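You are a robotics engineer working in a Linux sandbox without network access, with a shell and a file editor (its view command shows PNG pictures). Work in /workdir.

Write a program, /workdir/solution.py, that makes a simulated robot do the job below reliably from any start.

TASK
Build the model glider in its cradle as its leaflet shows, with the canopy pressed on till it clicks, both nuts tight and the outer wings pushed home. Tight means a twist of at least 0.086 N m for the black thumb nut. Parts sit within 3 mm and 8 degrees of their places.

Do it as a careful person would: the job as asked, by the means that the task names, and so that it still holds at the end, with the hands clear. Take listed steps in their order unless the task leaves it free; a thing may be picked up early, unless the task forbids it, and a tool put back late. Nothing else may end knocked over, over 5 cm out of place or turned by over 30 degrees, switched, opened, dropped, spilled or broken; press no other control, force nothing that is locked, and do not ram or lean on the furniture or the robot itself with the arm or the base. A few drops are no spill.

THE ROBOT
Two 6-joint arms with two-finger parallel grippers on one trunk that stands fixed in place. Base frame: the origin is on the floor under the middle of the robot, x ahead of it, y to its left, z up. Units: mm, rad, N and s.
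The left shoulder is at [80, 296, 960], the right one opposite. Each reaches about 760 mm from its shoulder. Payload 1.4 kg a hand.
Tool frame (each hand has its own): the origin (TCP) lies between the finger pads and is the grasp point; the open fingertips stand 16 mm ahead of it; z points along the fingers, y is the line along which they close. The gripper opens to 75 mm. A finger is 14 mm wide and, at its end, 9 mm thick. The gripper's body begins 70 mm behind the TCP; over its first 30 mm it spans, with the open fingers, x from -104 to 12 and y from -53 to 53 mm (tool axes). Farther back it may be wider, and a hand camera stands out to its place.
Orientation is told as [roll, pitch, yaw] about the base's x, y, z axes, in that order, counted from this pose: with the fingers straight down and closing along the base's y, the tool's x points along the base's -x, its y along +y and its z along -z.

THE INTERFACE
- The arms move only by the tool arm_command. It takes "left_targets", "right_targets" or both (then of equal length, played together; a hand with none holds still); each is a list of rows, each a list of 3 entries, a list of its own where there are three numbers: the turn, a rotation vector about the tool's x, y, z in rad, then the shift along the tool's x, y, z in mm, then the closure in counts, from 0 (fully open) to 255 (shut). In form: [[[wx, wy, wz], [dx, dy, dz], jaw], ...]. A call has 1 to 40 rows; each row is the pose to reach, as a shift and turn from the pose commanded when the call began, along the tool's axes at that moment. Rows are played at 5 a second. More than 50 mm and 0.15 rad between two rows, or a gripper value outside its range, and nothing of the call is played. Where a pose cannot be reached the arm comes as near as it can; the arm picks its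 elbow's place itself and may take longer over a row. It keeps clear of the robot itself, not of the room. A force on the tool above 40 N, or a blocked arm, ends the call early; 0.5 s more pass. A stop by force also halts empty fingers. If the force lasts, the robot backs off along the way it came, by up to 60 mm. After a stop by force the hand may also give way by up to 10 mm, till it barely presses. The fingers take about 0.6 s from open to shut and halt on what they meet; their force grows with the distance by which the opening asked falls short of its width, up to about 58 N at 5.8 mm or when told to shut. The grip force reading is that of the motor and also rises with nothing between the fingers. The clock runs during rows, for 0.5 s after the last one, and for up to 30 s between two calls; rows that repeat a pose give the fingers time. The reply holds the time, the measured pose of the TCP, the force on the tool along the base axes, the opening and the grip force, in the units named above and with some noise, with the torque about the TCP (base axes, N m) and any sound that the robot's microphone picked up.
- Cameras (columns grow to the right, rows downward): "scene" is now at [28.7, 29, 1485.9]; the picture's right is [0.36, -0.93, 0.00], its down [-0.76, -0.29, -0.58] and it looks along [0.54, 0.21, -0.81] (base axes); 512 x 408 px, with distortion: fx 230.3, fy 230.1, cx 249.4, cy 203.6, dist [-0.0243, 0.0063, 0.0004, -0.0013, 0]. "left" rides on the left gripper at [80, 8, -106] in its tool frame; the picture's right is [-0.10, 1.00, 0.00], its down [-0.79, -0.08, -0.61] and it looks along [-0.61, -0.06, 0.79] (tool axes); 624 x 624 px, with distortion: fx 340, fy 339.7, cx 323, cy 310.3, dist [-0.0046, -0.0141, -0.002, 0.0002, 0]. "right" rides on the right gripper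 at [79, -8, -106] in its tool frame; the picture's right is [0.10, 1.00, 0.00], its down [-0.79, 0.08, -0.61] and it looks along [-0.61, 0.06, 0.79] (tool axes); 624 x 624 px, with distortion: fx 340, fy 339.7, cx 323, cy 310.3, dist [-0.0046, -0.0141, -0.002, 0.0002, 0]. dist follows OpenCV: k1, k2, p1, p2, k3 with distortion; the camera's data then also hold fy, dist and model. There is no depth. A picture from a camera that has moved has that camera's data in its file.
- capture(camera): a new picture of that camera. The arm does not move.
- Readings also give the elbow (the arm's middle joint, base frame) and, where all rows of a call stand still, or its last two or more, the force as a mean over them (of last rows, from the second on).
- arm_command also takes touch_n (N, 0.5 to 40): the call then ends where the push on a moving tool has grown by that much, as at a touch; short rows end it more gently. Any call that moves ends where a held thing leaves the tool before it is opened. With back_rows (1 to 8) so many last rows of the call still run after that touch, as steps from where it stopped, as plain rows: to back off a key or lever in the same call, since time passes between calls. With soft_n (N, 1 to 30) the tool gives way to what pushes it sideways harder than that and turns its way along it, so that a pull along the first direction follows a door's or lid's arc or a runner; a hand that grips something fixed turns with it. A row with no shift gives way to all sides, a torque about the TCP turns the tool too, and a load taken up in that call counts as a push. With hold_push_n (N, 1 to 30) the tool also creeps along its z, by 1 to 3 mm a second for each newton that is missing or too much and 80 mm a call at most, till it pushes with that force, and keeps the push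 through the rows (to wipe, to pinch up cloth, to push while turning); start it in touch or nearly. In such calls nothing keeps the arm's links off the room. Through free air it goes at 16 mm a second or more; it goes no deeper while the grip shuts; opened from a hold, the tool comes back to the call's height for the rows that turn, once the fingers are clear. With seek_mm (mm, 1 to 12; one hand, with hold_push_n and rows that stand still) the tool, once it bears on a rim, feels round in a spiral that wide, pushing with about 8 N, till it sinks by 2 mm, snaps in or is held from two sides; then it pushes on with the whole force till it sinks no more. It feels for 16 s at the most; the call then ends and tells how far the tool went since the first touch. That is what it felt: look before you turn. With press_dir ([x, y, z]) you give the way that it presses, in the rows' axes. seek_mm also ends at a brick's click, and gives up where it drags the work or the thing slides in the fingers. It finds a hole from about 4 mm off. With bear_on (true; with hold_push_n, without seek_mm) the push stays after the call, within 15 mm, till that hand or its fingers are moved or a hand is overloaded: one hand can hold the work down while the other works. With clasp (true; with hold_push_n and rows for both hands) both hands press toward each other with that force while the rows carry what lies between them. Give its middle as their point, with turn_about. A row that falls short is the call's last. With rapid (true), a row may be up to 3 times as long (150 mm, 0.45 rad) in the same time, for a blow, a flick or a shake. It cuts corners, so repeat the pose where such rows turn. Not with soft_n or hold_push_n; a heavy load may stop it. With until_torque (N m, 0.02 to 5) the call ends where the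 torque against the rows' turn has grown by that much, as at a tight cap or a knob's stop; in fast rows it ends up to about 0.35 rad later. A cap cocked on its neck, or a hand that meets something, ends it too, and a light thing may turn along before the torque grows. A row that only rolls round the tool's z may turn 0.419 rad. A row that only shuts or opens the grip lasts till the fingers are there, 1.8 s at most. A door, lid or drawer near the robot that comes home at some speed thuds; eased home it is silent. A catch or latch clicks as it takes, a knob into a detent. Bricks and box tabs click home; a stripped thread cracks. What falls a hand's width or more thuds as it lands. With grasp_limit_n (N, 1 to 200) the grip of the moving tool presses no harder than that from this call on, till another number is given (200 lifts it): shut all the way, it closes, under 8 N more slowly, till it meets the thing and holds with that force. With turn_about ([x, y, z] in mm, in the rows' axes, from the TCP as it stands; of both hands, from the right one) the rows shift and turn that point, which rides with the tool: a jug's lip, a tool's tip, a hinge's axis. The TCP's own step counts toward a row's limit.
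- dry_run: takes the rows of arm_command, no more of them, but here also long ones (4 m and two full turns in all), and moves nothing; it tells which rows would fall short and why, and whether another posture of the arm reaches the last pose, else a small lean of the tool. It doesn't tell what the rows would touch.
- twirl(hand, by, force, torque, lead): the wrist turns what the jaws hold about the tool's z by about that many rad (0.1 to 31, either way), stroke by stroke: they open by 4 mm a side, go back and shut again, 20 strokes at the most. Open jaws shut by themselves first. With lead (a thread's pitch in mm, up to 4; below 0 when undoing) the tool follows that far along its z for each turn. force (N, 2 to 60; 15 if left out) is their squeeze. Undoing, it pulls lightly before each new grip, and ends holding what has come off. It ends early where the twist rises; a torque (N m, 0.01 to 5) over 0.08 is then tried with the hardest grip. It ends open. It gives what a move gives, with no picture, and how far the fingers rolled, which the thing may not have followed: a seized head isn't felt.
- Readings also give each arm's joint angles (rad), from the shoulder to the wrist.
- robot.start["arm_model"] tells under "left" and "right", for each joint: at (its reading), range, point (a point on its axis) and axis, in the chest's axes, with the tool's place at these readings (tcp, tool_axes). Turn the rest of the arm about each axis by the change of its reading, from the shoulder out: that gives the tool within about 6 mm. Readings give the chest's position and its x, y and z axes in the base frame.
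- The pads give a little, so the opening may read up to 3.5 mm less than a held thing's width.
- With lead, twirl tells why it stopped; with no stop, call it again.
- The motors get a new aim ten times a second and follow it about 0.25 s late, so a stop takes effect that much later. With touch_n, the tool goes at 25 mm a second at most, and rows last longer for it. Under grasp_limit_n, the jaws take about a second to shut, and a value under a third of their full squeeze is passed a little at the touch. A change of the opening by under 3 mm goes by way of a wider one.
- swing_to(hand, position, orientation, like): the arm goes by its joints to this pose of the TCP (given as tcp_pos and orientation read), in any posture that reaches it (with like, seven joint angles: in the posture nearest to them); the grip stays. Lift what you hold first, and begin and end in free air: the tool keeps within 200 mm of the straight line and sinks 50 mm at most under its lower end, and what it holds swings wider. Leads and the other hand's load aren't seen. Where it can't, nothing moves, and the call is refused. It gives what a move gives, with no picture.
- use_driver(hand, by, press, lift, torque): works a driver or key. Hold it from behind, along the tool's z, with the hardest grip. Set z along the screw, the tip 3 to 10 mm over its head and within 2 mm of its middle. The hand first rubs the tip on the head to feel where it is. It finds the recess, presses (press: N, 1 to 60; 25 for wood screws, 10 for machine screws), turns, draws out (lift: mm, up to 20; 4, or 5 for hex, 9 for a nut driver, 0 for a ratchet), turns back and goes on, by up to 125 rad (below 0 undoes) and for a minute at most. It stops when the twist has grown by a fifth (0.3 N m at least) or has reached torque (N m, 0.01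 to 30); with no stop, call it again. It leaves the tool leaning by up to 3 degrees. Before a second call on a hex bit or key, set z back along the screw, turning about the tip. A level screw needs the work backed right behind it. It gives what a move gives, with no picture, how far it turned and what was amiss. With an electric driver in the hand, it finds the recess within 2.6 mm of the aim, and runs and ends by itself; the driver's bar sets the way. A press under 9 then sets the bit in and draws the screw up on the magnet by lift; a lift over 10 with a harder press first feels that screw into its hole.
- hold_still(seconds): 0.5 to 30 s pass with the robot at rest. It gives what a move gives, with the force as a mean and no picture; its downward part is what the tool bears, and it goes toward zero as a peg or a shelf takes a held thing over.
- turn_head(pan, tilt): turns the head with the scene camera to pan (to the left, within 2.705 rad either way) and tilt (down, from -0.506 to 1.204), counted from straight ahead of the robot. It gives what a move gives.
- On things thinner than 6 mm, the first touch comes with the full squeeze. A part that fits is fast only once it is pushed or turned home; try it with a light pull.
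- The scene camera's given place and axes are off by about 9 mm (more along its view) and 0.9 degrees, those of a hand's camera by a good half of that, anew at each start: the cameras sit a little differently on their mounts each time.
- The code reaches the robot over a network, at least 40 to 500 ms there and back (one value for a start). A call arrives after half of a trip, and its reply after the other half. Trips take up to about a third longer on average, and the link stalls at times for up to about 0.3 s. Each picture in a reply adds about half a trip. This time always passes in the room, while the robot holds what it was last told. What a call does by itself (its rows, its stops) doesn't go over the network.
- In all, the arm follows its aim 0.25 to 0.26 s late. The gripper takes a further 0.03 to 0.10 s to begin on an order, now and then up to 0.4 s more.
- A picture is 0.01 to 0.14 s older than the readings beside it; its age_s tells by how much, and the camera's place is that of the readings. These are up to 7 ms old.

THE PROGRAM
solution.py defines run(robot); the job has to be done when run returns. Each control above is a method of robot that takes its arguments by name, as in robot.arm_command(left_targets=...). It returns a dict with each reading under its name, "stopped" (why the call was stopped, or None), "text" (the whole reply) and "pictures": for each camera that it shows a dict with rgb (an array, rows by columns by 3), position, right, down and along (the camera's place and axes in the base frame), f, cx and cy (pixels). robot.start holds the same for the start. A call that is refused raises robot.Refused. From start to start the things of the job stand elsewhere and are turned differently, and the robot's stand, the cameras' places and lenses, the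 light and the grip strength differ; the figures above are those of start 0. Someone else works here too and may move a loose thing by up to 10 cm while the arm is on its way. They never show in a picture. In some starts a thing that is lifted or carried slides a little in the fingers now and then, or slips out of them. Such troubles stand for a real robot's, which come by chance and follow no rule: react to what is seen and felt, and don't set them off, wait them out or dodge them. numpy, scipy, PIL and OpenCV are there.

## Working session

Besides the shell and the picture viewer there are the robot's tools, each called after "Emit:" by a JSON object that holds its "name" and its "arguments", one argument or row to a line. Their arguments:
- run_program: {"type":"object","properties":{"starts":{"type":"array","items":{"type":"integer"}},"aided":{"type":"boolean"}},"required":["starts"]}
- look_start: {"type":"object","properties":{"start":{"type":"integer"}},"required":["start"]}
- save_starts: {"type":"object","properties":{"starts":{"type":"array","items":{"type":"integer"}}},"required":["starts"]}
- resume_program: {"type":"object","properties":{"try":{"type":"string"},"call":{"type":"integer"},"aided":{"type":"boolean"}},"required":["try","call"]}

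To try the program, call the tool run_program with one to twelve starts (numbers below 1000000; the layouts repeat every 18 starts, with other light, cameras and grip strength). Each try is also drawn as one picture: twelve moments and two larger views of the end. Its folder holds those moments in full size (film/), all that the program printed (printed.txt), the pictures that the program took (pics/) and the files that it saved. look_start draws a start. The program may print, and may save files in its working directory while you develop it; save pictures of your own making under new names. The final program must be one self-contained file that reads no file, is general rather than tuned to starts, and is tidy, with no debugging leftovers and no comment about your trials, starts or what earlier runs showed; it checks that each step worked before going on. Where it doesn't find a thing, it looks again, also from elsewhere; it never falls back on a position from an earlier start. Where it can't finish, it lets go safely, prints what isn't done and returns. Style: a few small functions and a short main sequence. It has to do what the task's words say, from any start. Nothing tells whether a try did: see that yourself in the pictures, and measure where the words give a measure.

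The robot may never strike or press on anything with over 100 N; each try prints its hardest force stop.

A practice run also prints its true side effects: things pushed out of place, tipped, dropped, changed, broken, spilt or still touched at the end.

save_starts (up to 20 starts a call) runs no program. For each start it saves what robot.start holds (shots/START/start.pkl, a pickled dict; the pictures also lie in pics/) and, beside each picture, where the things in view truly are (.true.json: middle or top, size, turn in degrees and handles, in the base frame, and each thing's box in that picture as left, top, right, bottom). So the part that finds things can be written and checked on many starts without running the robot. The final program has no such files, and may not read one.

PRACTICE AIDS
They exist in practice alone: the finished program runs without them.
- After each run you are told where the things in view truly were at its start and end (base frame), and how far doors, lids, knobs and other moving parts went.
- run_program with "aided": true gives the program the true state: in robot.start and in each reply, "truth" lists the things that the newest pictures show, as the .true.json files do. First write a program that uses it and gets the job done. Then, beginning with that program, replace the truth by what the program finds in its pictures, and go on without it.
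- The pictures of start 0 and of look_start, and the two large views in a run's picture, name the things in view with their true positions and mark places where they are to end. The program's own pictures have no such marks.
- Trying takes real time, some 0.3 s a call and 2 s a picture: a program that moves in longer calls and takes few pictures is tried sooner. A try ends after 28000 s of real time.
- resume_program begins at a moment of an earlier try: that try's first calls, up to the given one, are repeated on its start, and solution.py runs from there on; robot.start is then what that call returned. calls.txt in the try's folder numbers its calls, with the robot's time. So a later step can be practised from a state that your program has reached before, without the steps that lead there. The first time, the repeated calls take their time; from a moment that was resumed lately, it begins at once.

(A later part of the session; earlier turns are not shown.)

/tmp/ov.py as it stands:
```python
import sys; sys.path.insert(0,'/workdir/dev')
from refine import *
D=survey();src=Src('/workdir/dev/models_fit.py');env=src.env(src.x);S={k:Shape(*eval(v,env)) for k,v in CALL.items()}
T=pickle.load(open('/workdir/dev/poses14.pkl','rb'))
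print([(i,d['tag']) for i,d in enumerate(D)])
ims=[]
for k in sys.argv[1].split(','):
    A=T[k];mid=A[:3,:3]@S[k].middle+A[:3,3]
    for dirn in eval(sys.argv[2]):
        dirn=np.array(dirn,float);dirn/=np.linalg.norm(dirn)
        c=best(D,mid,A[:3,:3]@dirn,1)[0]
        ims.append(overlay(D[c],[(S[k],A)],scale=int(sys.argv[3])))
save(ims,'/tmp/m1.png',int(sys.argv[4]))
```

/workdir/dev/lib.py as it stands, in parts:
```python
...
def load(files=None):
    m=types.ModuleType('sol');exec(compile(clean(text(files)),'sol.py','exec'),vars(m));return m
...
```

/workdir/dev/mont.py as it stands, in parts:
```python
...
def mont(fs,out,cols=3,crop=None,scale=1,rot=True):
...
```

```bash
cd /workdir; cat src/30_vision.py dev/lib.py dev/kin.py dev/base1.py; cat /tmp/s1.py
```

```text
# ---------------------------------------------------------------- vision

class Picture:
    """A picture with its camera's pose, its colours balanced on the green mat."""

    def __init__(self, shot, camera):
        self.camera, self.eye, self.maps = camera, camera[:3, 3], {}
        self.matrix = np.array([[shot['f'], 0, shot['cx']], [0, shot['fy'], shot['cy']], [0, 0, 1]])
        self.dist = np.array(shot['dist'], float)
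        self.rgb = shot['rgb'].astype('f4')
        hue, saturation, value = cv2.split(cv2.cvtColor(self.rgb, cv2.COLOR_RGB2HSV))
        mat = (abs(hue - 145) < 30) & (abs(saturation - 0.37) < 0.17) & (value > 40)
        gain = COLOURS['mat'][0] / np.median(self.rgb[mat], axis=0) if mat.mean() > 0.02 else np.ones(3)
        self.tint, self.light = tint_and_light(cv2.GaussianBlur(self.rgb, (0, 0), 0.6) * gain.astype('f4'))

    def project(self, points):
        local = (points - self.eye) @ self.camera[:3, :3]
        x, y = (local[..., k] / np.maximum(local[..., 2], 1e-3) for k in (0, 1))
        k1, k2, p1, p2, _ = self.dist
        r2 = np.minimum(x * x + y * y, 2.5)
        radial = 1 + k1 * r2 + k2 * r2 * r2
        u, v = x * radial + 2 * p1 * x * y + p2 * (r2 + 2 * x * x), y * radial + p1 * (r2 + 2 * y * y) + 2 * p2 * x * y
        return np.stack([u, v], -1) * np.diag(self.matrix)[:2] + self.matrix[:2, 2]

    def on_level(self, pixels, height):
        """Where the pixels' rays meet the level plane at this height."""
        flat = cv2.undistortPoints(np.array(pixels, float).reshape(-1, 1, 2), self.matrix, self.dist).reshape(-1, 2)
        rays = np.c_[flat, np.ones(len(flat))] @ self.camera[:3, :3].T
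        return self.eye + rays * ((height - self.eye[2]) / np.minimum(rays[:, 2:], -1e-3))

    def shows(self, points, blockers=(), grow=1.0):
        pixels = self.project(points)
        shown = (pixels.min(1) > 6) & (pixels < np.array(self.rgb.shape[1::-1]) - 7).all(1)
        for thing in blockers:
            into = inv(thing.pose)
            shown[shown] = ~thing.shape.hides(apply(into, points[shown]), apply(into, self.eye), grow)
        return shown

    def likeness(self, colour):
        """For each pixel, from 0 to 1, how well it suits the colour."""
        if colour not in self.maps:
            rgb, tolerance, darkest, lightest = COLOURS[colour]
            off_tint = norm(self.tint - tint_and_light(np.array(rgb, 'f4'))[0], axis=-1) / tolerance
            off_light = (self.light - np.clip(self.light, np.log(darkest + 10), np.log(lightest + 10))) / 0.15
            self.maps[colour] = np.exp(-0.5 * (off_tint ** 2 + off_light ** 2)).astype('f4')
        return self.maps[colour]

    def suits(self, colours, pixels):
        """The likeness at rows of pixels, each row for its own colour."""
        result = np.zeros(pixels.shape[:2], 'f4')
        for colour in set(colours):
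            result[colours == colour] = pick(self.likeness(colour), pixels[colours == colour])
        return result


def tint_and_light(rgb):
    return (rgb + 12) / (rgb + 12).sum(-1, keepdims=True), np.log(rgb.max(-1) + 10)


def pick(image, pixels, kind=cv2.INTER_LINEAR):
    return cv2.remap(image, pixels.astype('f4'), None, kind, borderMode=cv2.BORDER_REPLICATE)


def trace(picture, thing, scene):
    """The thing's edge samples that the picture should show: points, pixels, outward normals in the picture,
    their shift per mm of the point's shift, lengths in pixels, colours, and which lie on the silhouette."""
    shape, where = thing.shape, thing.pose
    index, rim = shape.outline(apply(inv(where), picture.eye))
    points = apply(where, shape.points[index])
    shown = picture.shows(points, [other for other in scene if other is not thing and other.parent is None], 1.0)
    shown[shown] = picture.shows(points[shown], [other for other in scene if other is not thing and other.parent], 0.4)
    index, rim, points = index[shown], rim[shown], points[shown]
    pixels = picture.project(points)
    slope = np.stack([(picture.project(points + 0.01 * axis) - pixels) / 0.01 for axis in np.eye(3)], 2)
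    along, outward = (np.einsum('nij,nj->ni', slope, v[index] @ where[:3, :3].T) for v in (shape.along, shape.outward))
    normal = unit(along[:, ::-1] * (1, -1))
    normal *= np.where((normal * outward).sum(1) < 0, -1, 1)[:, None]
    length = norm(along, axis=1) * shape.length[index]
    return points, pixels, normal, np.einsum('ni,nij->nj', normal, slope), length, shape.colour[index], rim, index


def edge_profile(picture, pixels, normal, colours, reach):
    """Along each normal, in half pixels out to the reach: the picture's gradient, and from 0 to 1 how much it looks like that edge."""
    offsets = np.arange(-reach - 0.5, reach + 0.6, 0.5)
    line = pixels[:, None] + offsets[:, None] * normal[:, None]
    across = (normal[:, ::-1] * (1, -1))[:, None]
    rgb = sum(pick(picture.rgb, line + k * across, cv2.INTER_CUBIC) for k in (-1, 0, 1)) / 3
    gradient = norm(rgb[:, 2:] - rgb[:, :-2], axis=2)
    inside = picture.suits(colours, line[:, 1:-1] - 1.8 * normal[:, None])
    peak = gradient >= maximum_filter1d(gradient, 5, axis=1)
    strength = np.maximum(gradient - 3, 0)
    return gradient, peak * strength / (strength + 8) * (0.3 + 0.7 * inside)


def gather(pictures, things, scene, pivot, reach):
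    """For all shown edge samples: their outward shift in pixels per step of the pivot, their weights and their profiles."""
    rows = []
    for picture, thing in product(pictures, things):
        points, pixels, normal, slope, length, colours, rim, _ = trace(picture, thing, scene)
        if len(points):
            shift = np.c_[slope @ pivot[:3, :3], np.cross(points - pivot[:3, 3], slope) @ pivot[:3, :3], rim]
            rows.append((shift, np.minimum(length, 4), *edge_profile(picture, pixels, normal, colours, reach)))
    return [np.concatenate(column) for column in zip(*rows)]


def coarse_step(shift, weight, likely, sigma, reach):
    """The step that lays the most edge samples on likely edges, by an annealed random search."""
    random = np.random.default_rng(0)
    rows = random.choice(len(weight), 250, p=weight / weight.sum())
    shift, likely = shift[rows, :6], likely[rows]
    steps = random.normal(size=(3000, 6)) * sigma * random.uniform(0.3, 1.3, (3000, 1))
    for blur in np.geomspace(max(reach / 8, 1.2), 0.8, 5):
        near = np.exp(-0.5 * (np.arange(-6, 6.1, 0.5) / blur) ** 2)
        padded = np.pad(likely, ((0, 0), (13, 13)))
        table = (sliding_window_view(padded, len(near), axis=1) * near).max(2)
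        at = np.clip(np.rint(2 * (steps @ shift.T + reach) + 1).astype(int), 0, table.shape[1] - 1)
        score = 60 * table[np.arange(len(rows)), at].mean(1) - 0.5 * ((steps / sigma) ** 2).sum(1)
        best = steps[np.argsort(-score)[:60]]
        scatter = np.linalg.inv(6 * shift.T @ shift / len(rows) / blur ** 2 + np.diag(4 / sigma ** 2))
        steps = np.vstack([best, np.repeat(best, 16, 0) + random.normal(size=(960, 6)) @ np.linalg.cholesky(scatter).T])
    return best[0]


def nearest_edges(gradient, likely, reach):
    """For each profile, the offset of its likeliest edge near the middle, and how likely that is."""
    offsets = np.arange(-reach, reach + 0.1, 0.5)
    at = 1 + (likely * np.exp(-0.5 * (offsets / (0.55 * reach)) ** 2))[:, 1:-1].argmax(1)
    before, here, after = (gradient[np.arange(len(at)), at + k] for k in (-1, 0, 1))
    fraction = np.clip(0.25 * (before - after) / np.minimum(before + after - 2 * here, -1e-6), -0.25, 0.25)
    return offsets[at] + fraction, likely[np.arange(len(at)), at]


def fit(pictures, thing, sigma, scene, pivot=None):
    """Moves the thing, with all that rides on it, until its edges lie on those in the pictures. Sigma tells how far off
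    it may be, along and about the pivot's axes. Returns the share of its outline that the pictures bear out."""
    things = [other for other in scene if other.rides_on(thing)]
    pivot = pose(thing.middle, thing.pose[:3, :3]) if pivot is None else pivot
    grip, step = inv(pivot) @ thing.pose, np.zeros(7)
    prior = np.diag(np.r_[sigma, 0.25] ** -2.0)
    for stage, reach in enumerate((2, 0, 4, 3, 2.5, 2.5)):
        reach = reach or np.clip(np.ceil(2.5 * np.percentile(norm(shift[:, :6] * sigma, axis=1), 80)), 5, 40)
        rows = gather(pictures, things, scene, pivot @ from_step(step), reach)
        if not rows or rows[1].sum() < 25:
            return 0.0
        shift, weight, gradient, likely = rows
        if stage == 1:
            step[:6] = coarse_step(shift, weight, likely, sigma, reach)
        elif stage > 1:
            offset, sure = nearest_edges(gradient, likely, reach)
            offset, change = offset - shift[:, 6] * step[6], np.zeros(7)
            for _ in range(4):
                miss = offset - shift @ change
                trust = weight * sure / (1 + (miss / (reach / 4)) ** 2) ** 2 / (1 + weight.sum() / 1200)
                change = np.linalg.solve(shift.T * trust @ shift + prior, shift.T @ (trust * offset) - prior @ step)
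            step += change
        thing.put(pivot @ from_step(step) @ grip, thing.parent)
    return float(np.average(np.minimum(sure / 0.5, 1) * np.exp(-0.5 * (miss / 0.9) ** 2), weights=weight))


def colour_scores(picture, shape, poses, blockers):
    """For each pose, how well the faces' colours show within the outline and not just outside of it."""
    skin = np.flatnonzero((shape.skin_colour != '') & (shape.distance(shape.skin) > -0.2))[:110]
    edge = np.random.default_rng(0).choice(np.flatnonzero((shape.normal1 != shape.normal2).any(1)), 260)
    turns, shifts = poses[:, :3, :3], poses[:, None, :3, 3]
    view = unit(np.einsum('nji,nj->ni', turns, picture.eye - poses[:, :3, 3]) - shape.middle)
    margin = 2 + 2 * norm(picture.eye - poses[0, :3, 3]) / picture.matrix[0, 0]
    facing = np.maximum(shape.skin_normal[skin] @ view.T, 0)
    on_rim = (shape.normal1[edge] @ view.T) * (shape.normal2[edge] @ view.T) < 0
    inside, outside = (picture.project(points @ turns.transpose(0, 2, 1) + shifts).transpose(1, 0, 2)
                       for points in (shape.skin[skin], shape.points[edge] + margin * unit(shape.outward[edge])))
    within = (picture.suits(shape.skin_colour[skin], inside) * facing).sum(0) / (facing.sum(0) + 1e-6)
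    beyond = (picture.suits(shape.colour[edge], outside) * on_rim).sum(0) / (on_rim.sum(0) + 1e-6)
    return within * (1 - beyond)


def level_poses(places, rest):
    """The resting pose, turned about the vertical and shifted, for rows of (x, y, heading)."""
    poses = np.tile(np.eye(4), (len(places), 1, 1))
    poses[:, :3, :3], poses[:, :2, 3] = Rotation.from_euler('z', places[:, 2:]).as_matrix(), places[:, :2]
    return poses @ rest


def guesses(picture, shape, rest, blockers, count=3):
    """The likeliest few poses of a shape that rests so somewhere on the table, judged by colours."""
    random, middle = np.random.default_rng(0), apply(rest, shape.middle)
    rest, pitch = pose(-middle * (1, 1, 0)) @ rest, np.clip(shape.radius / 5, 3, 12)
    grid = np.array(list(product(np.arange(*WORKSPACE[0], pitch), np.arange(*WORKSPACE[1], pitch), middle[2:])))
    grid = grid[picture.shows(grid)]
    size = int(np.clip(shape.radius * picture.matrix[0, 0] / (picture.eye[2] - TABLE) / 2, 1, 15))
    near_mat = cv2.dilate(picture.likeness('mat'), np.ones((4 * size + 9,) * 2))
    promise = cv2.blur(picture.likeness(shape.solids[0][0]), (size, size)) * near_mat
    promise = pick(promise, picture.project(grid)[None])[0] * picture.shows(grid, blockers, 3.0)
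    seeds = grid[np.argsort(-promise)[:min(500, (promise > 0.15).sum())], :2]
    if not len(seeds):
        return []
    places = np.c_[seeds[random.integers(len(seeds), size=3000)], random.uniform(-np.pi, np.pi, 3000)]
    scale = np.array([pitch, pitch, 0.25])
    for shrink in (1, 0.6, 0.35, 0.2, 0):
        scores = colour_scores(picture, shape, level_poses(places, rest), blockers)
        order = np.argsort(-scores)
        cells = np.floor(places[order] / (scale * (3, 3, 2) * max(shrink, 0.6)))
        best = order[np.sort(np.unique(cells, axis=0, return_index=True)[1])][:60]
        places = np.repeat(places[best], 12, 0)
        places[np.arange(len(places)) % 12 > 0] += random.normal(size=(11 * len(best), 3)) * scale * shrink
    found = []
    for where, score in zip(level_poses(places[::12], rest), scores[best]):
        if score > 0.2 and all(norm(apply(where, shape.corners) - apply(other, shape.corners), axis=1).max() > shape.radius for other in found):
            found.append(where)
    return found[:count]
"""loads src/*.py into one namespace; ~numbers in the models are parameters"""
import glob,re,numpy as np,types
def text(files=None):
    return '\n\n'.join(open(f).read() for f in sorted(glob.glob('/workdir/src/*.py')) if files is None or int(f.split('/')[-1][:2])<=files).replace('~~','@@')
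def clean(t): return re.sub(r'~(-?\d)',r'\1',t)
def load(files=None):
    m=types.ModuleType('sol');exec(compile(clean(text(files)),'sol.py','exec'),vars(m));return m
def shot(d):
    import cv2
    K=d['K'];return dict(rgb=cv2.imread(d['file'])[...,::-1].copy(),f=K[0,0],fy=K[1,1],cx=K[0,2],cy=K[1,2],dist=d['dist'])
def overlay(L,p,things,scene,scale=3,crop=None,pad=10,flip=True):
    import cv2
    im=cv2.resize(p.rgb.astype('u1'),None,fx=scale,fy=scale,interpolation=cv2.INTER_CUBIC);U=[np.zeros((0,2))]
    for t in things:
        uv=L.trace(p,t,scene)[1];U.append(uv)
        for u in np.rint((uv+.5)*scale-.5).astype(int): im[u[1],u[0]]=(255,0,255);im[u[1]-1,u[0]]=(255,255,255)
    U=np.vstack(U)
    if crop is None: crop=[*np.clip(U.min(0)-pad,0,600),*np.clip(U.max(0)+pad,20,624)] if len(U) else [0,0,624,624]
    im=im[int(crop[1]*scale):int(crop[3]*scale),int(crop[0]*scale):int(crop[2]*scale)]
    return im[::-1,::-1].copy() if flip else im
import numpy as np
from scipy.spatial.transform import Rotation as Rot
R0=np.diag([-1.,1,-1])
SIDE={'left':1,'right':-1}
def rx(a): c,s=np.cos(a),np.sin(a); return np.array([[1,0,0],[0,c,-s],[0,s,c]])
def ry(a): c,s=np.cos(a),np.sin(a); return np.array([[c,0,s],[0,1,0],[-s,0,c]])
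def rz(a): c,s=np.cos(a),np.sin(a); return np.array([[c,-s,0],[s,c,0],[0,0,1]])
def pose(p=(0,0,0),R=np.eye(3)):
    T=np.eye(4);T[:3,:3]=R;T[:3,3]=p;return T
def inv(T): return pose(-T[:3,:3].T@T[:3,3],T[:3,:3].T)
def ori2R(o): return Rot.from_euler('xyz',o).as_matrix()@R0
def R2ori(R): return Rot.from_matrix(R@R0).as_euler('xyz')
def rotvec(R): return Rot.from_matrix(R).as_rotvec()
def rotm(w): return Rot.from_rotvec(w).as_matrix()
def joints(h,q):
    s=SIDE[h]; return np.array([-s*q[0],q[1],q[3],q[4],s*(q[5]-np.pi/2),s*q[6]])
L1,L2,A2,L3=264.,np.hypot(245,60),np.arctan2(60,245),74.
TOOL=np.array([44,0,166.35])
def fk(h,j):
    a=j[1]+j[2]-A2; c=j[1]+j[2]+j[3]
    w=np.array([20+L1*np.sin(j[1])+L2*np.sin(a)+L3*np.sin(c),0,L1*np.cos(j[1])+L2*np.cos(a)+L3*np.cos(c)])
    R=rz(j[0])@ry(c-np.pi)@rx(j[4])@rz(j[5])@R0
    return pose(np.array([60,300*SIDE[h],960])+rz(j[0])@w+R@TOOL,R)
LO=np.array([-2.5,-1.5,0.40,-1.536,-1.536,-2.059]);HI=np.array([2.5,2.059,3.05,1.536,1.536,2.059])
def ik(h,T):
    w=T[:3,3]-T[:3,:3]@TOOL-[60,300*SIDE[h],960]
    a1=np.arctan2(w[1],w[0])
    M=rz(-a1)@T[:3,:3]@R0
    p=np.arctan2(M[0,2],M[2,2]); b=np.arcsin(np.clip(-M[1,2],-1,1)); g=np.arctan2(M[1,0],M[1,1])
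    c=p+np.pi
    r=np.hypot(w[0],w[1])-20-L3*np.sin(c); z=w[2]-L3*np.cos(c)
    k=(r*r+z*z-L1*L1-L2*L2)/(2*L1*L2)
    e=np.arccos(np.clip(k,-1,1))
    if k>1: e=-(k-1)*5
    q2=np.arctan2(r,z)-np.arctan2(L2*np.sin(e),L1+L2*np.cos(e))
    q3=e+A2
    return np.array([a1,q2,q3,c-q2-q3,b,g])
def margin(j): return min((j-LO).min(),(HI-j).min())
import numpy as np
from scipy.spatial.transform import Rotation as Rot
R0=np.diag([-1.,1,-1])
SIDE={'left':1,'right':-1}
def rx(a): c,s=np.cos(a),np.sin(a); return np.array([[1,0,0],[0,c,-s],[0,s,c]])
def ry(a): c,s=np.cos(a),np.sin(a); return np.array([[c,0,s],[0,1,0],[-s,0,c]])
def rz(a): c,s=np.cos(a),np.sin(a); return np.array([[c,-s,0],[s,c,0],[0,0,1]])
def pose(p=(0,0,0),R=np.eye(3)):
    T=np.eye(4);T[:3,:3]=R;T[:3,3]=p;return T
def inv(T): return pose(-T[:3,:3].T@T[:3,3],T[:3,:3].T)
def ori2R(o): return Rot.from_euler('xyz',o).as_matrix()@R0
def R2ori(R): return Rot.from_matrix(R@R0).as_euler('xyz')
def rotvec(R): return Rot.from_matrix(R).as_rotvec()
def rotm(w): return Rot.from_rotvec(w).as_matrix()
def joints(h,q):
    s=SIDE[h]; return np.array([-s*q[0],q[1],q[3],q[4],s*(q[5]-np.pi/2),s*q[6]])
L1,L2,A2,L3=264.,np.hypot(245,60),np.arctan2(60,245),74.
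TOOL=np.array([44,0,166.35])
def fk(h,j):
    a=j[1]+j[2]-A2; c=j[1]+j[2]+j[3]
    w=np.array([20+L1*np.sin(j[1])+L2*np.sin(a)+L3*np.sin(c),0,L1*np.cos(j[1])+L2*np.cos(a)+L3*np.cos(c)])
    R=rz(j[0])@ry(c-np.pi)@rx(j[4])@rz(j[5])@R0
    return pose(np.array([60,300*SIDE[h],960])+rz(j[0])@w+R@TOOL,R)
LO=np.array([-2.5,-1.5,0.40,-1.536,-1.536,-2.059]);HI=np.array([2.5,2.059,3.05,1.536,1.536,2.059])
def ik(h,T):
    w=T[:3,3]-T[:3,:3]@TOOL-[60,300*SIDE[h],960]
    a1=np.arctan2(w[1],w[0])
    M=rz(-a1)@T[:3,:3]@R0
    p=np.arctan2(M[0,2],M[2,2]); b=np.arcsin(np.clip(-M[1,2],-1,1)); g=np.arctan2(M[1,0],M[1,1])
    c=p+np.pi
    r=np.hypot(w[0],w[1])-20-L3*np.sin(c); z=w[2]-L3*np.cos(c)
    k=(r*r+z*z-L1*L1-L2*L2)/(2*L1*L2)
    e=np.arccos(np.clip(k,-1,1))
    if k>1: e=-(k-1)*5
    q2=np.arctan2(r,z)-np.arctan2(L2*np.sin(e),L1+L2*np.cos(e))
    q3=e+A2
    return np.array([a1,q2,q3,c-q2-q3,b,g])
def margin(j): return min((j-LO).min(),(HI-j).min())
import pickle,re
class Bot:
    def __init__(s,robot):
        s.r=robot; s.last=dict(robot.start); s.jaw={'left':0,'right':0}; s.log=[]
        s.cmd={h:s.read(h) for h in SIDE}
    def call(s,name,tag='',**kw):
        rep=getattr(s.r,name)(**kw)
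        s.last={**s.last,**rep}
        s.log.append(dict(name=name,tag=tag,kw=kw,cmd={h:s.cmd[h].copy() for h in SIDE},rep={k:v for k,v in s.last.items() if k not in('pictures','arm_model')},pics={c:{k:v for k,v in p.items() if k!='rgb'} for c,p in rep.get('pictures',{}).items()}))
        if rep.get('stopped') or 'reach' in rep['text']: print('!!',name,tag,rep['stopped'],[l for l in rep['text'].split('\n') if 'reach' in l])
        return rep
    def read(s,h): return pose(s.last[h+'_tcp_pos'],ori2R(s.last[h+'_orientation']))
    def q(s,h): return joints(h,s.last[h+'_joint angles'])
    def swing(s,h,T):
        s.cmd[h]=T
        return s.call('swing_to',hand=h,position=T[:3,3].tolist(),orientation=R2ori(T[:3,:3]).tolist())
    def play(s,h,Ts,tag='',**kw):
        for i in range(0,len(Ts),40):
            I=inv(s.cmd[h]); rows=[]
            for T in Ts[i:i+40]:
                D=I@T; rows.append([rotvec(D[:3,:3]).tolist(),D[:3,3].tolist(),s.jaw[h]])
            s.cmd[h]=T
            rep=s.call('arm_command',tag,**{h+'_targets':rows},**kw)
            m=re.search(r'as far as the arm can: row (\d+)',rep['text'])
            if m:
                k=i+int(m.group(1))-1; s.cmd[h]=Ts[k]
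                if k: s.play(h,[Ts[k-1]]*2)
                return None
            if rep['stopped'] or np.linalg.norm(s.read(h)[:3,3]-T[:3,3])>25: s.save(); raise RuntimeError('off course')
        return rep
    def jpath(s,h,j0,j1,step=35,astep=0.12):
        for n in range(1,200):
            Ts=[fk(h,j0+(j1-j0)*k/n) for k in range(n+1)]
            D=[inv(a)@b for a,b in zip(Ts,Ts[1:])]
            if all(np.linalg.norm(d[:3,3])<=step and np.linalg.norm(rotvec(d[:3,:3]))<=astep for d in D): return Ts[1:]
    def goj(s,h,j,tag='',hold=0,**kw):
        Ts=s.jpath(h,ik(h,s.cmd[h]),np.array(j),**kw)
        return s.play(h,Ts+[Ts[-1]]*hold,tag)
    def save(s): pickle.dump(s.log,open('log.pkl','wb'))
import sys,time; sys.path.insert(0,'/workdir/dev')
from refine2 import *
D=pickle.load(open('/tmp/D14.pkl','rb'));T=pickle.load(open('/workdir/dev/poses14.pkl','rb'))
S={k:eval(v,vars(L)) for k,v in CALL.items()}
for c in (0,2,4,53,54,55):
    d=D[c];p=L.Picture(lib.shot(d),d['cam']);H=hand(d);print('pic',c,p.eye)
    for k,s in S.items():
        if k=='nut2': continue
        t0=time.time();G=L.guesses(p,s,pose([0,0,T[k][2,3]]),H);t1=time.time();o=''
        for g in G:
            t=L.Thing(k,s,g);q=L.fit([p],t,np.r_[4,4,.7,.004,.004,.08],[t]+H);cs=L.colour_scores(p,s,t.pose[None],H)[0]
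            e=min(np.linalg.norm((t.pose-T[n])[:3,3]) for n in T if n.startswith(k));a=np.degrees(L.heading(inv(T[k])@t.pose))
            o+=' | q%.2f c%.2f e%.1f a%.0f'%(q,cs,e,a)
        vis=p.shows(L.apply(T[k],s.skin),H).mean()
        if o or vis>.3: print('  %-9s vis %.1f %.2fs %.2fs'%(k,vis,t1-t0,time.time()-t1),o)
```

View /workdir/start0/pics/000_scene.png

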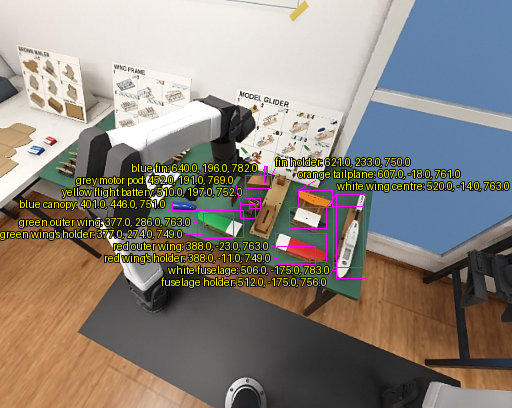

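```bash
cd /workdir; cat dev/cal14.py dev/errfit.py dev/data.py dev/mont.py dev/ov.py; sed -n 1,40p dev/refine2.py; ls shots/0 shots/0/pics; cat shots/0/pics/*scene.true.json | head -c 2500; ls runs/008_start14 ; tail -5 runs/008_start14/calls.txt
```

```text
import sys; sys.path.insert(0,'/workdir/dev')
from geo import *
from errfit import torques
from scipy.optimize import least_squares
def model(x,h,j,mount,tool=False):
    p=x[6+(h=='left')*12:]; tau=torques(h,j)
    j=j+p[6:12]*1e-3+1e-3*(x[30:36]*tau+x[36:42]*np.tanh(tau/0.05))
    T=fk(h,j)
    return T if tool else T@mount@pose(p[:3],rotm(p[3:6]*1e-3))
if __name__=='__main__':
    D=survey();B=pickle.load(open('/workdir/dev/ba_008_start14.pkl','rb'))
    for k,d in enumerate(D): d['cnt']=B['cnt'][k];d['j']=ik(d['hand'],d['tool']);d['mount']=inv(d['tool'])@d['read']
    def err(x,G):
        W=pose(x[:3]*[1,1,0.01],rz(x[5]*1e-3));o=[]
        for d in G:
            T=W@model(x,d['hand'],d['j'],d['mount']);o.append(np.r_[T[:3,3]-d['cam'][:3,3],d['tool'][:3,:3].T@rotvec(T[:3,:3]@d['cam'][:3,:3].T)*200])
        return np.array(o)
    G=[d for d in D if d['cnt']>30]
    r=least_squares(lambda x:np.r_[err(x,G).ravel(),x*0.03],np.zeros(42),loss='soft_l1',max_nfev=20)
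    e=err(r.x,D);print(r.x.reshape(-1,6));print(np.median(np.abs(e),0))
    for k,v in enumerate(e):
        if np.abs(v).max()>2: print(k,D[k]['tag'],D[k]['cnt'],v)
    pickle.dump(r.x,open('/workdir/dev/cal14.pkl','wb'))
import sys; sys.path.insert(0,'/workdir/dev')
from data import *
from scipy.optimize import least_squares
np.set_printoptions(precision=2,suppress=True,linewidth=170)
def torques(h,j):
    def U(j):
        a=j[1]+j[2]-A2
        e=L1*np.cos(j[1]);w=e+L2*np.cos(a);T=fk(h,j)
        return 9.81e-3*(1.4*e*.5+1.0*(e+w)/2+0.45*w+0.4*((T[:3,3]-T[:3,:3]@TOOL)[2]-960)+0.7*((T@[-44,0,-100,1])[2]-960)+0.08*((T@[80,0,-106,1])[2]-960))
    return np.array([-(U(j+1e-4*e)-U(j-1e-4*e))/2e-4 for e in np.eye(6)])
if __name__=='__main__':
  run=sys.argv[1]
  D=[d for d in load(run) if d['hand']!='scene']
  B=pickle.load(open(f'/workdir/dev/ba_{run}.pkl','rb'))
  for k,d in enumerate(D):
    d['true']=B['C'][k];d['cnt']=B['cnt'][k];d['j']=ik(d['hand'],d['tool']);d['tau']=torques(d['hand'],d['j']);d['mount']=inv(d['tool'])@d['cam']
    d['dir']=np.sign(d['j']-D[k-1]['j']) if k and D[k-1]['hand']==d['hand'] else np.zeros(6)
  G=[d for d in D if d['cnt']>45]
  for h in SIDE: print(h,np.mean([d['mount'][:3,3] for d in D if d['hand']==h],0),np.std([d['mount'][:3,3] for d in D if d['hand']==h],0))
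  def model(x,d,terms):
    o=7+(d['hand']=='left')*(6+6*len(terms));p=x[o:]
    j=d['j'].copy()
    for i,t in enumerate(terms): j=j+p[6+6*i:12+6*i]*1e-3*{'o':1,'c':d['tau'],'b':np.tanh(d['tau']/0.05),'d':d['dir'],'s':np.sin(d['j']),'k':np.cos(d['j'])}[t]
    T=fk(d['hand'],j)@d['mount']@pose(p[:3],rotm(p[3:6]*1e-3))
    return pose(rotm(x[3:6]*1e-3)@(T[:3,3]-[400,0,900])*(1+x[6]*1e-3)+[400,0,900]+x[:3],rotm(x[3:6]*1e-3)@T[:3,:3])
  def err(x,terms): return np.array([np.r_[model(x,d,terms)[:3,3]-d['true'][:3,3],d['tool'][:3,:3].T@rotvec(model(x,d,terms)[:3,:3]@d['true'][:3,:3].T)*200] for d in G])
  for terms in ('','o','oc','ob','ocb','ocbd','ocbsk'):
    n=7+2*(6+6*len(terms))
    r=least_squares(lambda x:np.r_[err(x,terms).ravel(),x*0.02],np.zeros(n),loss='soft_l1',max_nfev=12)
    e=err(r.x,terms);print(terms,'rms',np.sqrt((e**2).mean(0)),'med',np.median(np.abs(e),0))
    if terms in('ocb','ocbd'):
        print(r.x[:7]);print(r.x[7:].reshape(2,-1,6))
import numpy as np, pickle, glob, cv2, json
from kin import *
def load(run):
    """list of dicts: img, cam (4x4 read pose), K, dist, hand, tag, q, tool"""
    L=pickle.load(open(f'/workdir/runs/{run}/log.pkl','rb'))
    fs=[f for f in sorted(glob.glob(f'/workdir/runs/{run}/pics/*.png'),key=lambda f:int(f.split('/')[-1].split('_')[0])) if not f.split('/')[-1].startswith('000')]
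    out=[];k=0
    for i,l in enumerate(L):
        for c,p in l['pics'].items():
            f=fs[k];k+=1; assert c in f
            d=dict(file=f,hand=c,tag=l['tag'],cam=pose(p['position'],np.array([p['right'],p['down'],p['along']]).T),K=np.array([[p['f'],0,p['cx']],[0,p['fy'],p['cy']],[0,0,1]]),dist=np.array(p['dist']),rep=l['rep'],i=i)
            d['cam'][:3,:3]=Rot.from_matrix(d['cam'][:3,:3]).as_matrix()
            if c!='scene':
                d['q']=joints(c,l['rep'][c+'_joint angles']);d['tool']=pose(l['rep'][c+'_tcp_pos'],ori2R(l['rep'][c+'_orientation']));d['cmd']=l['cmd'][c]
            out.append(d)
    return out
def img(d): return cv2.imread(d['file'])[...,::-1].copy()
def project(d,P,cam=None):
    cam=d['cam'] if cam is None else cam
    c=(np.asarray(P,float)-cam[:3,3])@cam[:3,:3]; z=np.maximum(c[...,2],1e-3); x=c[...,0]/z;y=c[...,1]/z
    k1,k2,p1,p2,k3=d['dist'];r=np.minimum(x*x+y*y,2.5);g=1+k1*r+k2*r*r
    u=x*g+2*p1*x*y+p2*(r+2*x*x);v=y*g+p1*(r+2*y*y)+2*p2*x*y
    K=d['K'];return np.stack([K[0,0]*u+K[0,2],K[1,1]*v+K[1,2]],-1)
def norm(d,uv): return cv2.undistortPoints(np.asarray(uv,float).reshape(-1,1,2),d['K'],d['dist']).reshape(-1,2)
import sys,glob
from PIL import Image, ImageDraw
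def mont(fs,out,cols=3,crop=None,scale=1,rot=True):
    ims=[]
    for f in fs:
        im=Image.open(f).convert('RGB')
        if rot and 'scene' not in f: im=im.rotate(180)
        if crop: im=im.crop(crop)
        if scale!=1: im=im.resize((int(im.width*scale),int(im.height*scale)),Image.LANCZOS)
        ImageDraw.Draw(im).text((3,3),f.split('/')[-1],fill=(255,0,255))
        ims.append(im)
    w,h=ims[0].size; rows=(len(ims)+cols-1)//cols
    M=Image.new('RGB',(w*cols,h*rows))
    for i,im in enumerate(ims): M.paste(im,((i%cols)*w,(i//cols)*h))
    M.save(out)
import sys; sys.path.insert(0,'/workdir/dev')
from refine2 import *
try: D=pickle.load(open('/tmp/D14.pkl','rb'))
except: D=setup();pickle.dump(D,open('/tmp/D14.pkl','wb'))
T=pickle.load(open('/workdir/dev/poses14.pkl','rb'))
S={k:L.Thing(k,eval(v,vars(L)),T[k]) for k,v in CALL.items()}
ims=[]
for k in sys.argv[1].split(','):
    A=T[k]
    for dirn in eval(sys.argv[2]):
        dirn=np.array(dirn,float);dirn/=np.linalg.norm(dirn)
        c=best(D,S[k].middle,A[:3,:3]@dirn,1)[0];p=L.Picture(lib.shot(D[c]),D[c]['cam'])
        w=np.ptp(p.project(L.apply(A,S[k].shape.corners)),axis=0).max()+20
        ims.append(lib.overlay(L,p,[S[k]],list(S.values())+hand(D[c]),scale=max(1,int(int(sys.argv[3])/w))))
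save(ims,'/tmp/m1.png',int(sys.argv[4]))
import sys,re; sys.path.insert(0,'/workdir/dev')
from geo import *
import lib, scipy.sparse as sp
L=lib.load(30)
class Src:
    def __init__(s,f='/workdir/src/20_models.py'):
        s.f=f;s.text=open(f).read();s.pat=r'~(-?[\d.]+)'
        s.x=np.array([float(v) for v in re.findall(s.pat,s.text)]);k=iter(range(999))
        s.code=compile(re.sub(s.pat,lambda m:f'X[{next(k)}]',s.text),'m','exec')
    def env(s,x,light=False):
        e=dict(vars(L),X=x)
        if light: e['Shape']=lambda a,b=():np.vstack([i[1] for i in (*a,*b)])
        exec(s.code,e);return e
    def write(s,x,f):
        k=iter(x);open(f,'w').write(re.sub(s.pat,lambda m:'~%.2f'%next(k),s.text))
CALL=dict(cradle='cradle_shape()',fuselage='fuselage_shape()',centre='centre_shape()',tailplane='tailplane_shape()',red="wing_shape('red',-1)",green="wing_shape('green',1)",pod='pod_shape()',fin='fin_shape()',canopy='canopy_shape()',battery='battery_shape()',weight='weight_shape()',nut='nut_shape()',nut2='nut_shape()')
def at(x,y,z,a,off=(0,0,0)): return pose([x,y,z],rz(np.radians(a)))@pose(off)
TRUE=dict(cradle=at(354,-65,740,0),fuselage=at(434,-367,756,5,(-58.5,0,0)),centre=at(380,-193,758,-15),tailplane=at(464,-216,758,-15),red=at(257,-231,758,4,(0,85,0)),green=at(263,89,758,9,(0,-85,0)),
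  pod=at(410,271,740,266,(-3.3,0,0)),fin=at(496,38,760,6,(-8.5,0,0)),canopy=at(359,57,740,74),battery=at(278,230,740,95),weight=at(412,-18,740,0),nut=at(357,161,740,0),nut2=at(546,84,740,0))
FING={s:L.finger_shape(s) for s in (1,-1)};BODY=L.Shape([('black',L.box(-97,9,-50,50,-82,-62))])
def hand(d):
    M=d['fm'];T=d['cam']@inv(M)
    return [L.Thing('f',FING[s],T@pose([0,s*37.5,0])) for s in (1,-1)]+[L.Thing('b',BODY,T)]
def setup():
    D=survey()
    for h in SIDE:
        G=[d for d in D if d['hand']==h][::5];M=inv(G[0]['tool'])@G[0]['read'];P=[L.Picture(lib.shot(d),M) for d in G]
        root=L.Thing('r',FING[1],pose([0,37.5,0]));g=L.Thing('g',FING[-1],pose([0,-75,0]),root)
        L.fit(P,root,L.spread(5,.5),[root,g],M);L.fit(P,root,L.spread(1,.5),[root,g],M)
        for d in D:
            if d['hand']==h: d['fm']=inv(root.pose@pose([0,-37.5,0]))@M
    return D
if __name__=='__main__':
    D=setup();src=Src();x=src.x.copy();x0=x.copy()
    T=pickle.load(open('/workdir/dev/poses14.pkl','rb'));T['fuselage'][2,3]=756
    B=pickle.load(open('/workdir/dev/ba_008_start14.pkl','rb'));ci,pi,ob,n=B['obs'];ok=n<1.2;ok&=np.bincount(pi[ok],minlength=pi.max()+1)[pi]>=3;ci,pi,ob=ci[ok],np.unique(pi[ok],return_inverse=True)[1],ob[ok]
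    PIC=[L.Picture(lib.shot(d),d['cam']) for d in D];names=list(CALL);N=len(D);nx=len(x);tot=6*N+6*len(names)+nx+1;dil=0
    def sk(v):
        K=np.zeros((len(v),3,3));K[:,0,1]=-v[:,2];K[:,0,2]=v[:,1];K[:,1,2]=-v[:,0];return K-K.transpose(0,2,1)
    for it,(R_,ps) in enumerate(eval(sys.argv[1])):
shots/0:
pics
start.pkl

shots/0/pics:
000_left.json
000_left.png
000_left.true.json
000_right.json
000_right.png
000_right.true.json
000_scene.json
000_scene.png
000_scene.true.json
{"time_s": 0.0, "things": [{"name": "white fuselage", "centre": [506.0, -175.0, 783.0], "size": [36.0, 349.0, 73.0], "yaw": -95.0, "tilt": 0, "foot_top_z": [747.0, 820.0], "box": [336, 194, 365, 278]}, {"name": "brass nose weight", "centre": [495.0, 285.0, 752.0], "size": [14.0, 14.0, 24.0], "yaw": -49.0, "tilt": 0, "foot_top_z": [740.0, 764.0]}, {"name": "yellow flight battery", "centre": [510.0, 197.0, 752.0], "size": [18.0, 40.0, 24.0], "yaw": 170.0, "tilt": 0, "foot_top_z": [740.0, 764.0], "box": [249, 198, 260, 208]}, {"name": "white wing centre", "centre": [520.0, -14.0, 763.0], "size": [141.0, 56.0, 10.0], "yaw": -93.0, "tilt": 0, "foot_top_z": [758.0, 768.0], "box": [289, 207, 326, 228]}, {"name": "orange tailplane", "centre": [607.0, -18.0, 761.0], "size": [132.0, 42.0, 6.0], "yaw": -93.0, "tilt": 0, "foot_top_z": [758.0, 764.0], "box": [298, 190, 332, 207]}, {"name": "grey motor pod", "centre": [452.0, 191.0, 769.0], "size": [60.0, 51.0, 58.0], "yaw": 91.0, "tilt": 0, "foot_top_z": [740.0, 798.0], "box": [240, 204, 255, 218]}, {"name": "blue fin", "centre": [640.0, 196.0, 782.0], "size": [6.0, 42.0, 67.0], "yaw": -75.0, "tilt": 0, "foot_top_z": [749.0, 816.0], "box": [264, 166, 267, 182]}, {"name": "red outer wing", "centre": [388.0, -23.0, 763.0], "size": [170.0, 56.0, 10.0], "yaw": -91.0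, "tilt": 0, "foot_top_z": [758.0, 768.0], "box": [275, 233, 326, 261]}, {"name": "green outer wing", "centre": [377.0, 286.0, 763.0], "size": [170.0, 56.0, 10.0], "yaw": -92.0, "tilt": 0, "foot_top_z": [758.0, 768.0], "box": [197, 210, 243, 237]}, {"name": "blue canopy", "centre": [401.0, 446.0, 751.0], "size": [34.0, 92.0, 22.0], "yaw": 16.0, "tilt": 0, "foot_top_z": [740.0, 762.0], "box": [172, 201, 197, 210]}, {"name": "black thumb nut", "centre": [469.0, 450.0, 745.0], "size": [18.0, 17.0, 11.0], "yaw": 14.0, "tilt": 0, "foot_top_z": [740.0, 751.0]}, {"name": "black thumb nut", "centre": [508.0, 415.0, 745.0], "size": [18.0, 17.0, 11.0], "yaw": -89.0, "tilt": 0, "foot_top_z": [740.0, 751.0]}, {"name": "green wing's holder", "centre": [377.0, 274.0, 749.0], "size": [120.0, 60.0, 18.0], "yaw": -92.0, "tilt": 0, "foot_top_z": [740.0, 758.0], "box": [203, 213, 233, 238]}, {"name": "red wing's holder", "centre": [388.0, -11.0, 749.0], "size": [120.0, 60.0, 18.0], "yaw": -91.0, "tilt": 0, "foot_top_z": [740.0, 758.0], "box": [277, 246, 315, 264]}, {"name": "fin holder", "centre": [621.0, 233.0, 750.0], "size": [120.0, 50.0, 20.0], "yaw": -75.0, "tilt": 0, "foot_tcalls.txt
film
film.png
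log.pkl
pics
printed.txt
solution.py
199 489.1 s capture
200 493.9 s arm_command
201 494.0 s capture
202 496.1 s arm_command
203 501.2 s arm_command
```

```bash
cd /workdir; python3 -c "
import sys,glob; sys.path.insert(0,'dev')
from mont import mont
fs=sorted(glob.glob('runs/008_start14/pics/*.png'),key=lambda f:int(f.split('/')[-1].split('_')[0]))
print(len(fs)); fs=[f for f in fs if 'scene' not in f and '/000' not in f]
mont([fs[i] for i in (0,2,4,53,54,55)],'/tmp/m1.png',3,scale=0.85)
import pickle
s=pickle.load(open('shots/0/start.pkl','rb'))
for k,v in s.items():
    if k not in('pictures','arm_model'): print(k,':',v if k!='text' else v[:1500])
print({k:(v if k!='rgb' else v.shape) for k,v in s['pictures']['left'].items()})
L=pickle.load(open('runs/008_start14/log.pkl','rb'))
print(L[5]['name'],L[5]['rep']['text']);print(L[6]['name'],L[6]['rep']['text']); print(L[5]['rep'].keys())
"
```

```text
102
stopped : None
text : time: 0.0
left_tcp_pos: [346.3, 236.8, 977.7]
left_orientation: [0.009, -0.002, 0.002]
left_wrist_force: [-0.2, 0.2, -0.2]
left_ft_torque: [0.0, -0.01, 0.01]
left_width: 75.1
left_grasp_force: 0.1
left_joint angles: [0.194, 0.246, 0.0, 1.557, 1.339, 1.58, 0.195]
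left_elbow: [141.4, 284.2, 1217.0]
right_tcp_pos: [292.8, -412.2, 975.9]
right_orientation: [-0.01, 0.002, -0.004]
right_wrist_force: [1.0, 0.5, 0.4]
right_ft_torque: [0.01, 0.0, 0.02]
right_width: 75.2
right_grasp_force: 0.2
right_joint angles: [-0.38, 0.098, 0.0, 1.738, 1.302, 1.58, -0.377]
right_elbow: [102.0, -315.4, 1223.2]
chest position: [0.1, 0.1, 959.8]
chest axes: [[1.0, 0.0004, 0.0], [-0.0004, 1.0, 0.0], [0.0, 0.0, 1.0]]
head pan, tilt: [0.37, 0.949]
time : 0.0
left_tcp_pos : [346.3, 236.8, 977.7]
left_orientation : [0.009, -0.002, 0.002]
left_wrist_force : [-0.2, 0.2, -0.2]
left_ft_torque : [0.0, -0.01, 0.01]
left_width : 75.1
left_grasp_force : 0.1
left_joint angles : [0.194, 0.246, 0.0, 1.557, 1.339, 1.58, 0.195]
left_elbow : [141.4, 284.2, 1217.0]
right_tcp_pos : [292.8, -412.2, 975.9]
right_orientation : [-0.01, 0.002, -0.004]
right_wrist_force : [1.0, 0.5, 0.4]
right_ft_torque : [0.01, 0.0, 0.02]
right_width : 75.2
right_grasp_force : 0.2
right_joint angles : [-0.38, 0.098, 0.0, 1.738, 1.302, 1.58, -0.377]
right_elbow : [102.0, -315.4, 1223.2]
chest position : [0.1, 0.1, 959.8]
chest axes : [[1.0, 0.0004, 0.0], [-0.0004, 1.0, 0.0], [0.0, 0.0, 1.0]]
head pan, tilt : [0.37, 0.949]
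{'position': array([ 266.6,  242.9, 1084.4]), 'right': array([0.0958, 0.9953, 0.0099]), 'down': array([ 0.787 , -0.0818,  0.6115]), 'along': array([ 0.6094, -0.0508, -0.7912]), 'f': 340.0, 'cx': 323.0, 'cy': 310.3, 'fy': 339.7, 'dist': array([-0.0046, -0.0141, -0.002 ,  0.0002,  0.    ]), 'model': 'radial', 'age_s': 0.02, 'rgb': (624, 624, 3)}
arm_command time: 14.1
left_tcp_pos: [250.4, 480.7, 997.9]
left_orientation: [0.002, 0.009, 0.002]
left_wrist_force: [0.2, 0.3, -0.8]
left_mean force: [0.02, 0.04, -0.33]
left_ft_torque: [0.01, 0.0, 0.02]
left_width: 75.0
left_grasp_force: 0.1
left_joint angles: [-0.654, 0.098, 0.0, 1.655, 1.396, 1.578, -0.651]
left_elbow: [96.6, 329.2, 1222.4]
right_tcp_pos: [325.6, -224.1, 965.0]
right_orientation: [0.459, -0.188, -0.746]
right_wrist_force: [-0.6, 0.6, 0.7]
right_mean force: [1.23, 0.47, 0.83]
right_ft_torque: [-0.06, 0.04, 0.02]
right_width: 74.9
right_grasp_force: 0.0
right_joint angles: [0.051, -0.295, 0.0, 2.211, 0.766, 1.381, 0.798]
right_elbow: [1.9, -299.6, 1214.3]
right joints allow a turn about the tool's z of: [1.222, -3.142]
chest position: [0.0, -0.0, 960.0]
chest axes: [[1.0, 0.0, 0.0], [0.0, 1.0, 0.0], [0.0, 0.0, 1.0]]
head pan, tilt: [-0.311, 1.047]
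capture taken
dict_keys(['stopped', 'text', 'time', 'left_tcp_pos', 'left_orientation', 'left_wrist_force', 'left_ft_torque', 'left_width', 'left_grasp_force', 'left_joint angles', 'left_elbow', 'right_tcp_pos', 'right_orientation', 'right_wrist_force', 'right_ft_torque', 'right_width', 'right_grasp_force', 'right_joint angles', 'right_elbow', 'chest position', 'chest axes', 'head pan, tilt', 'truth', 'taken', 'left_mean force', 'right_mean force', "right joints allow a turn about the tool's z of"])
```

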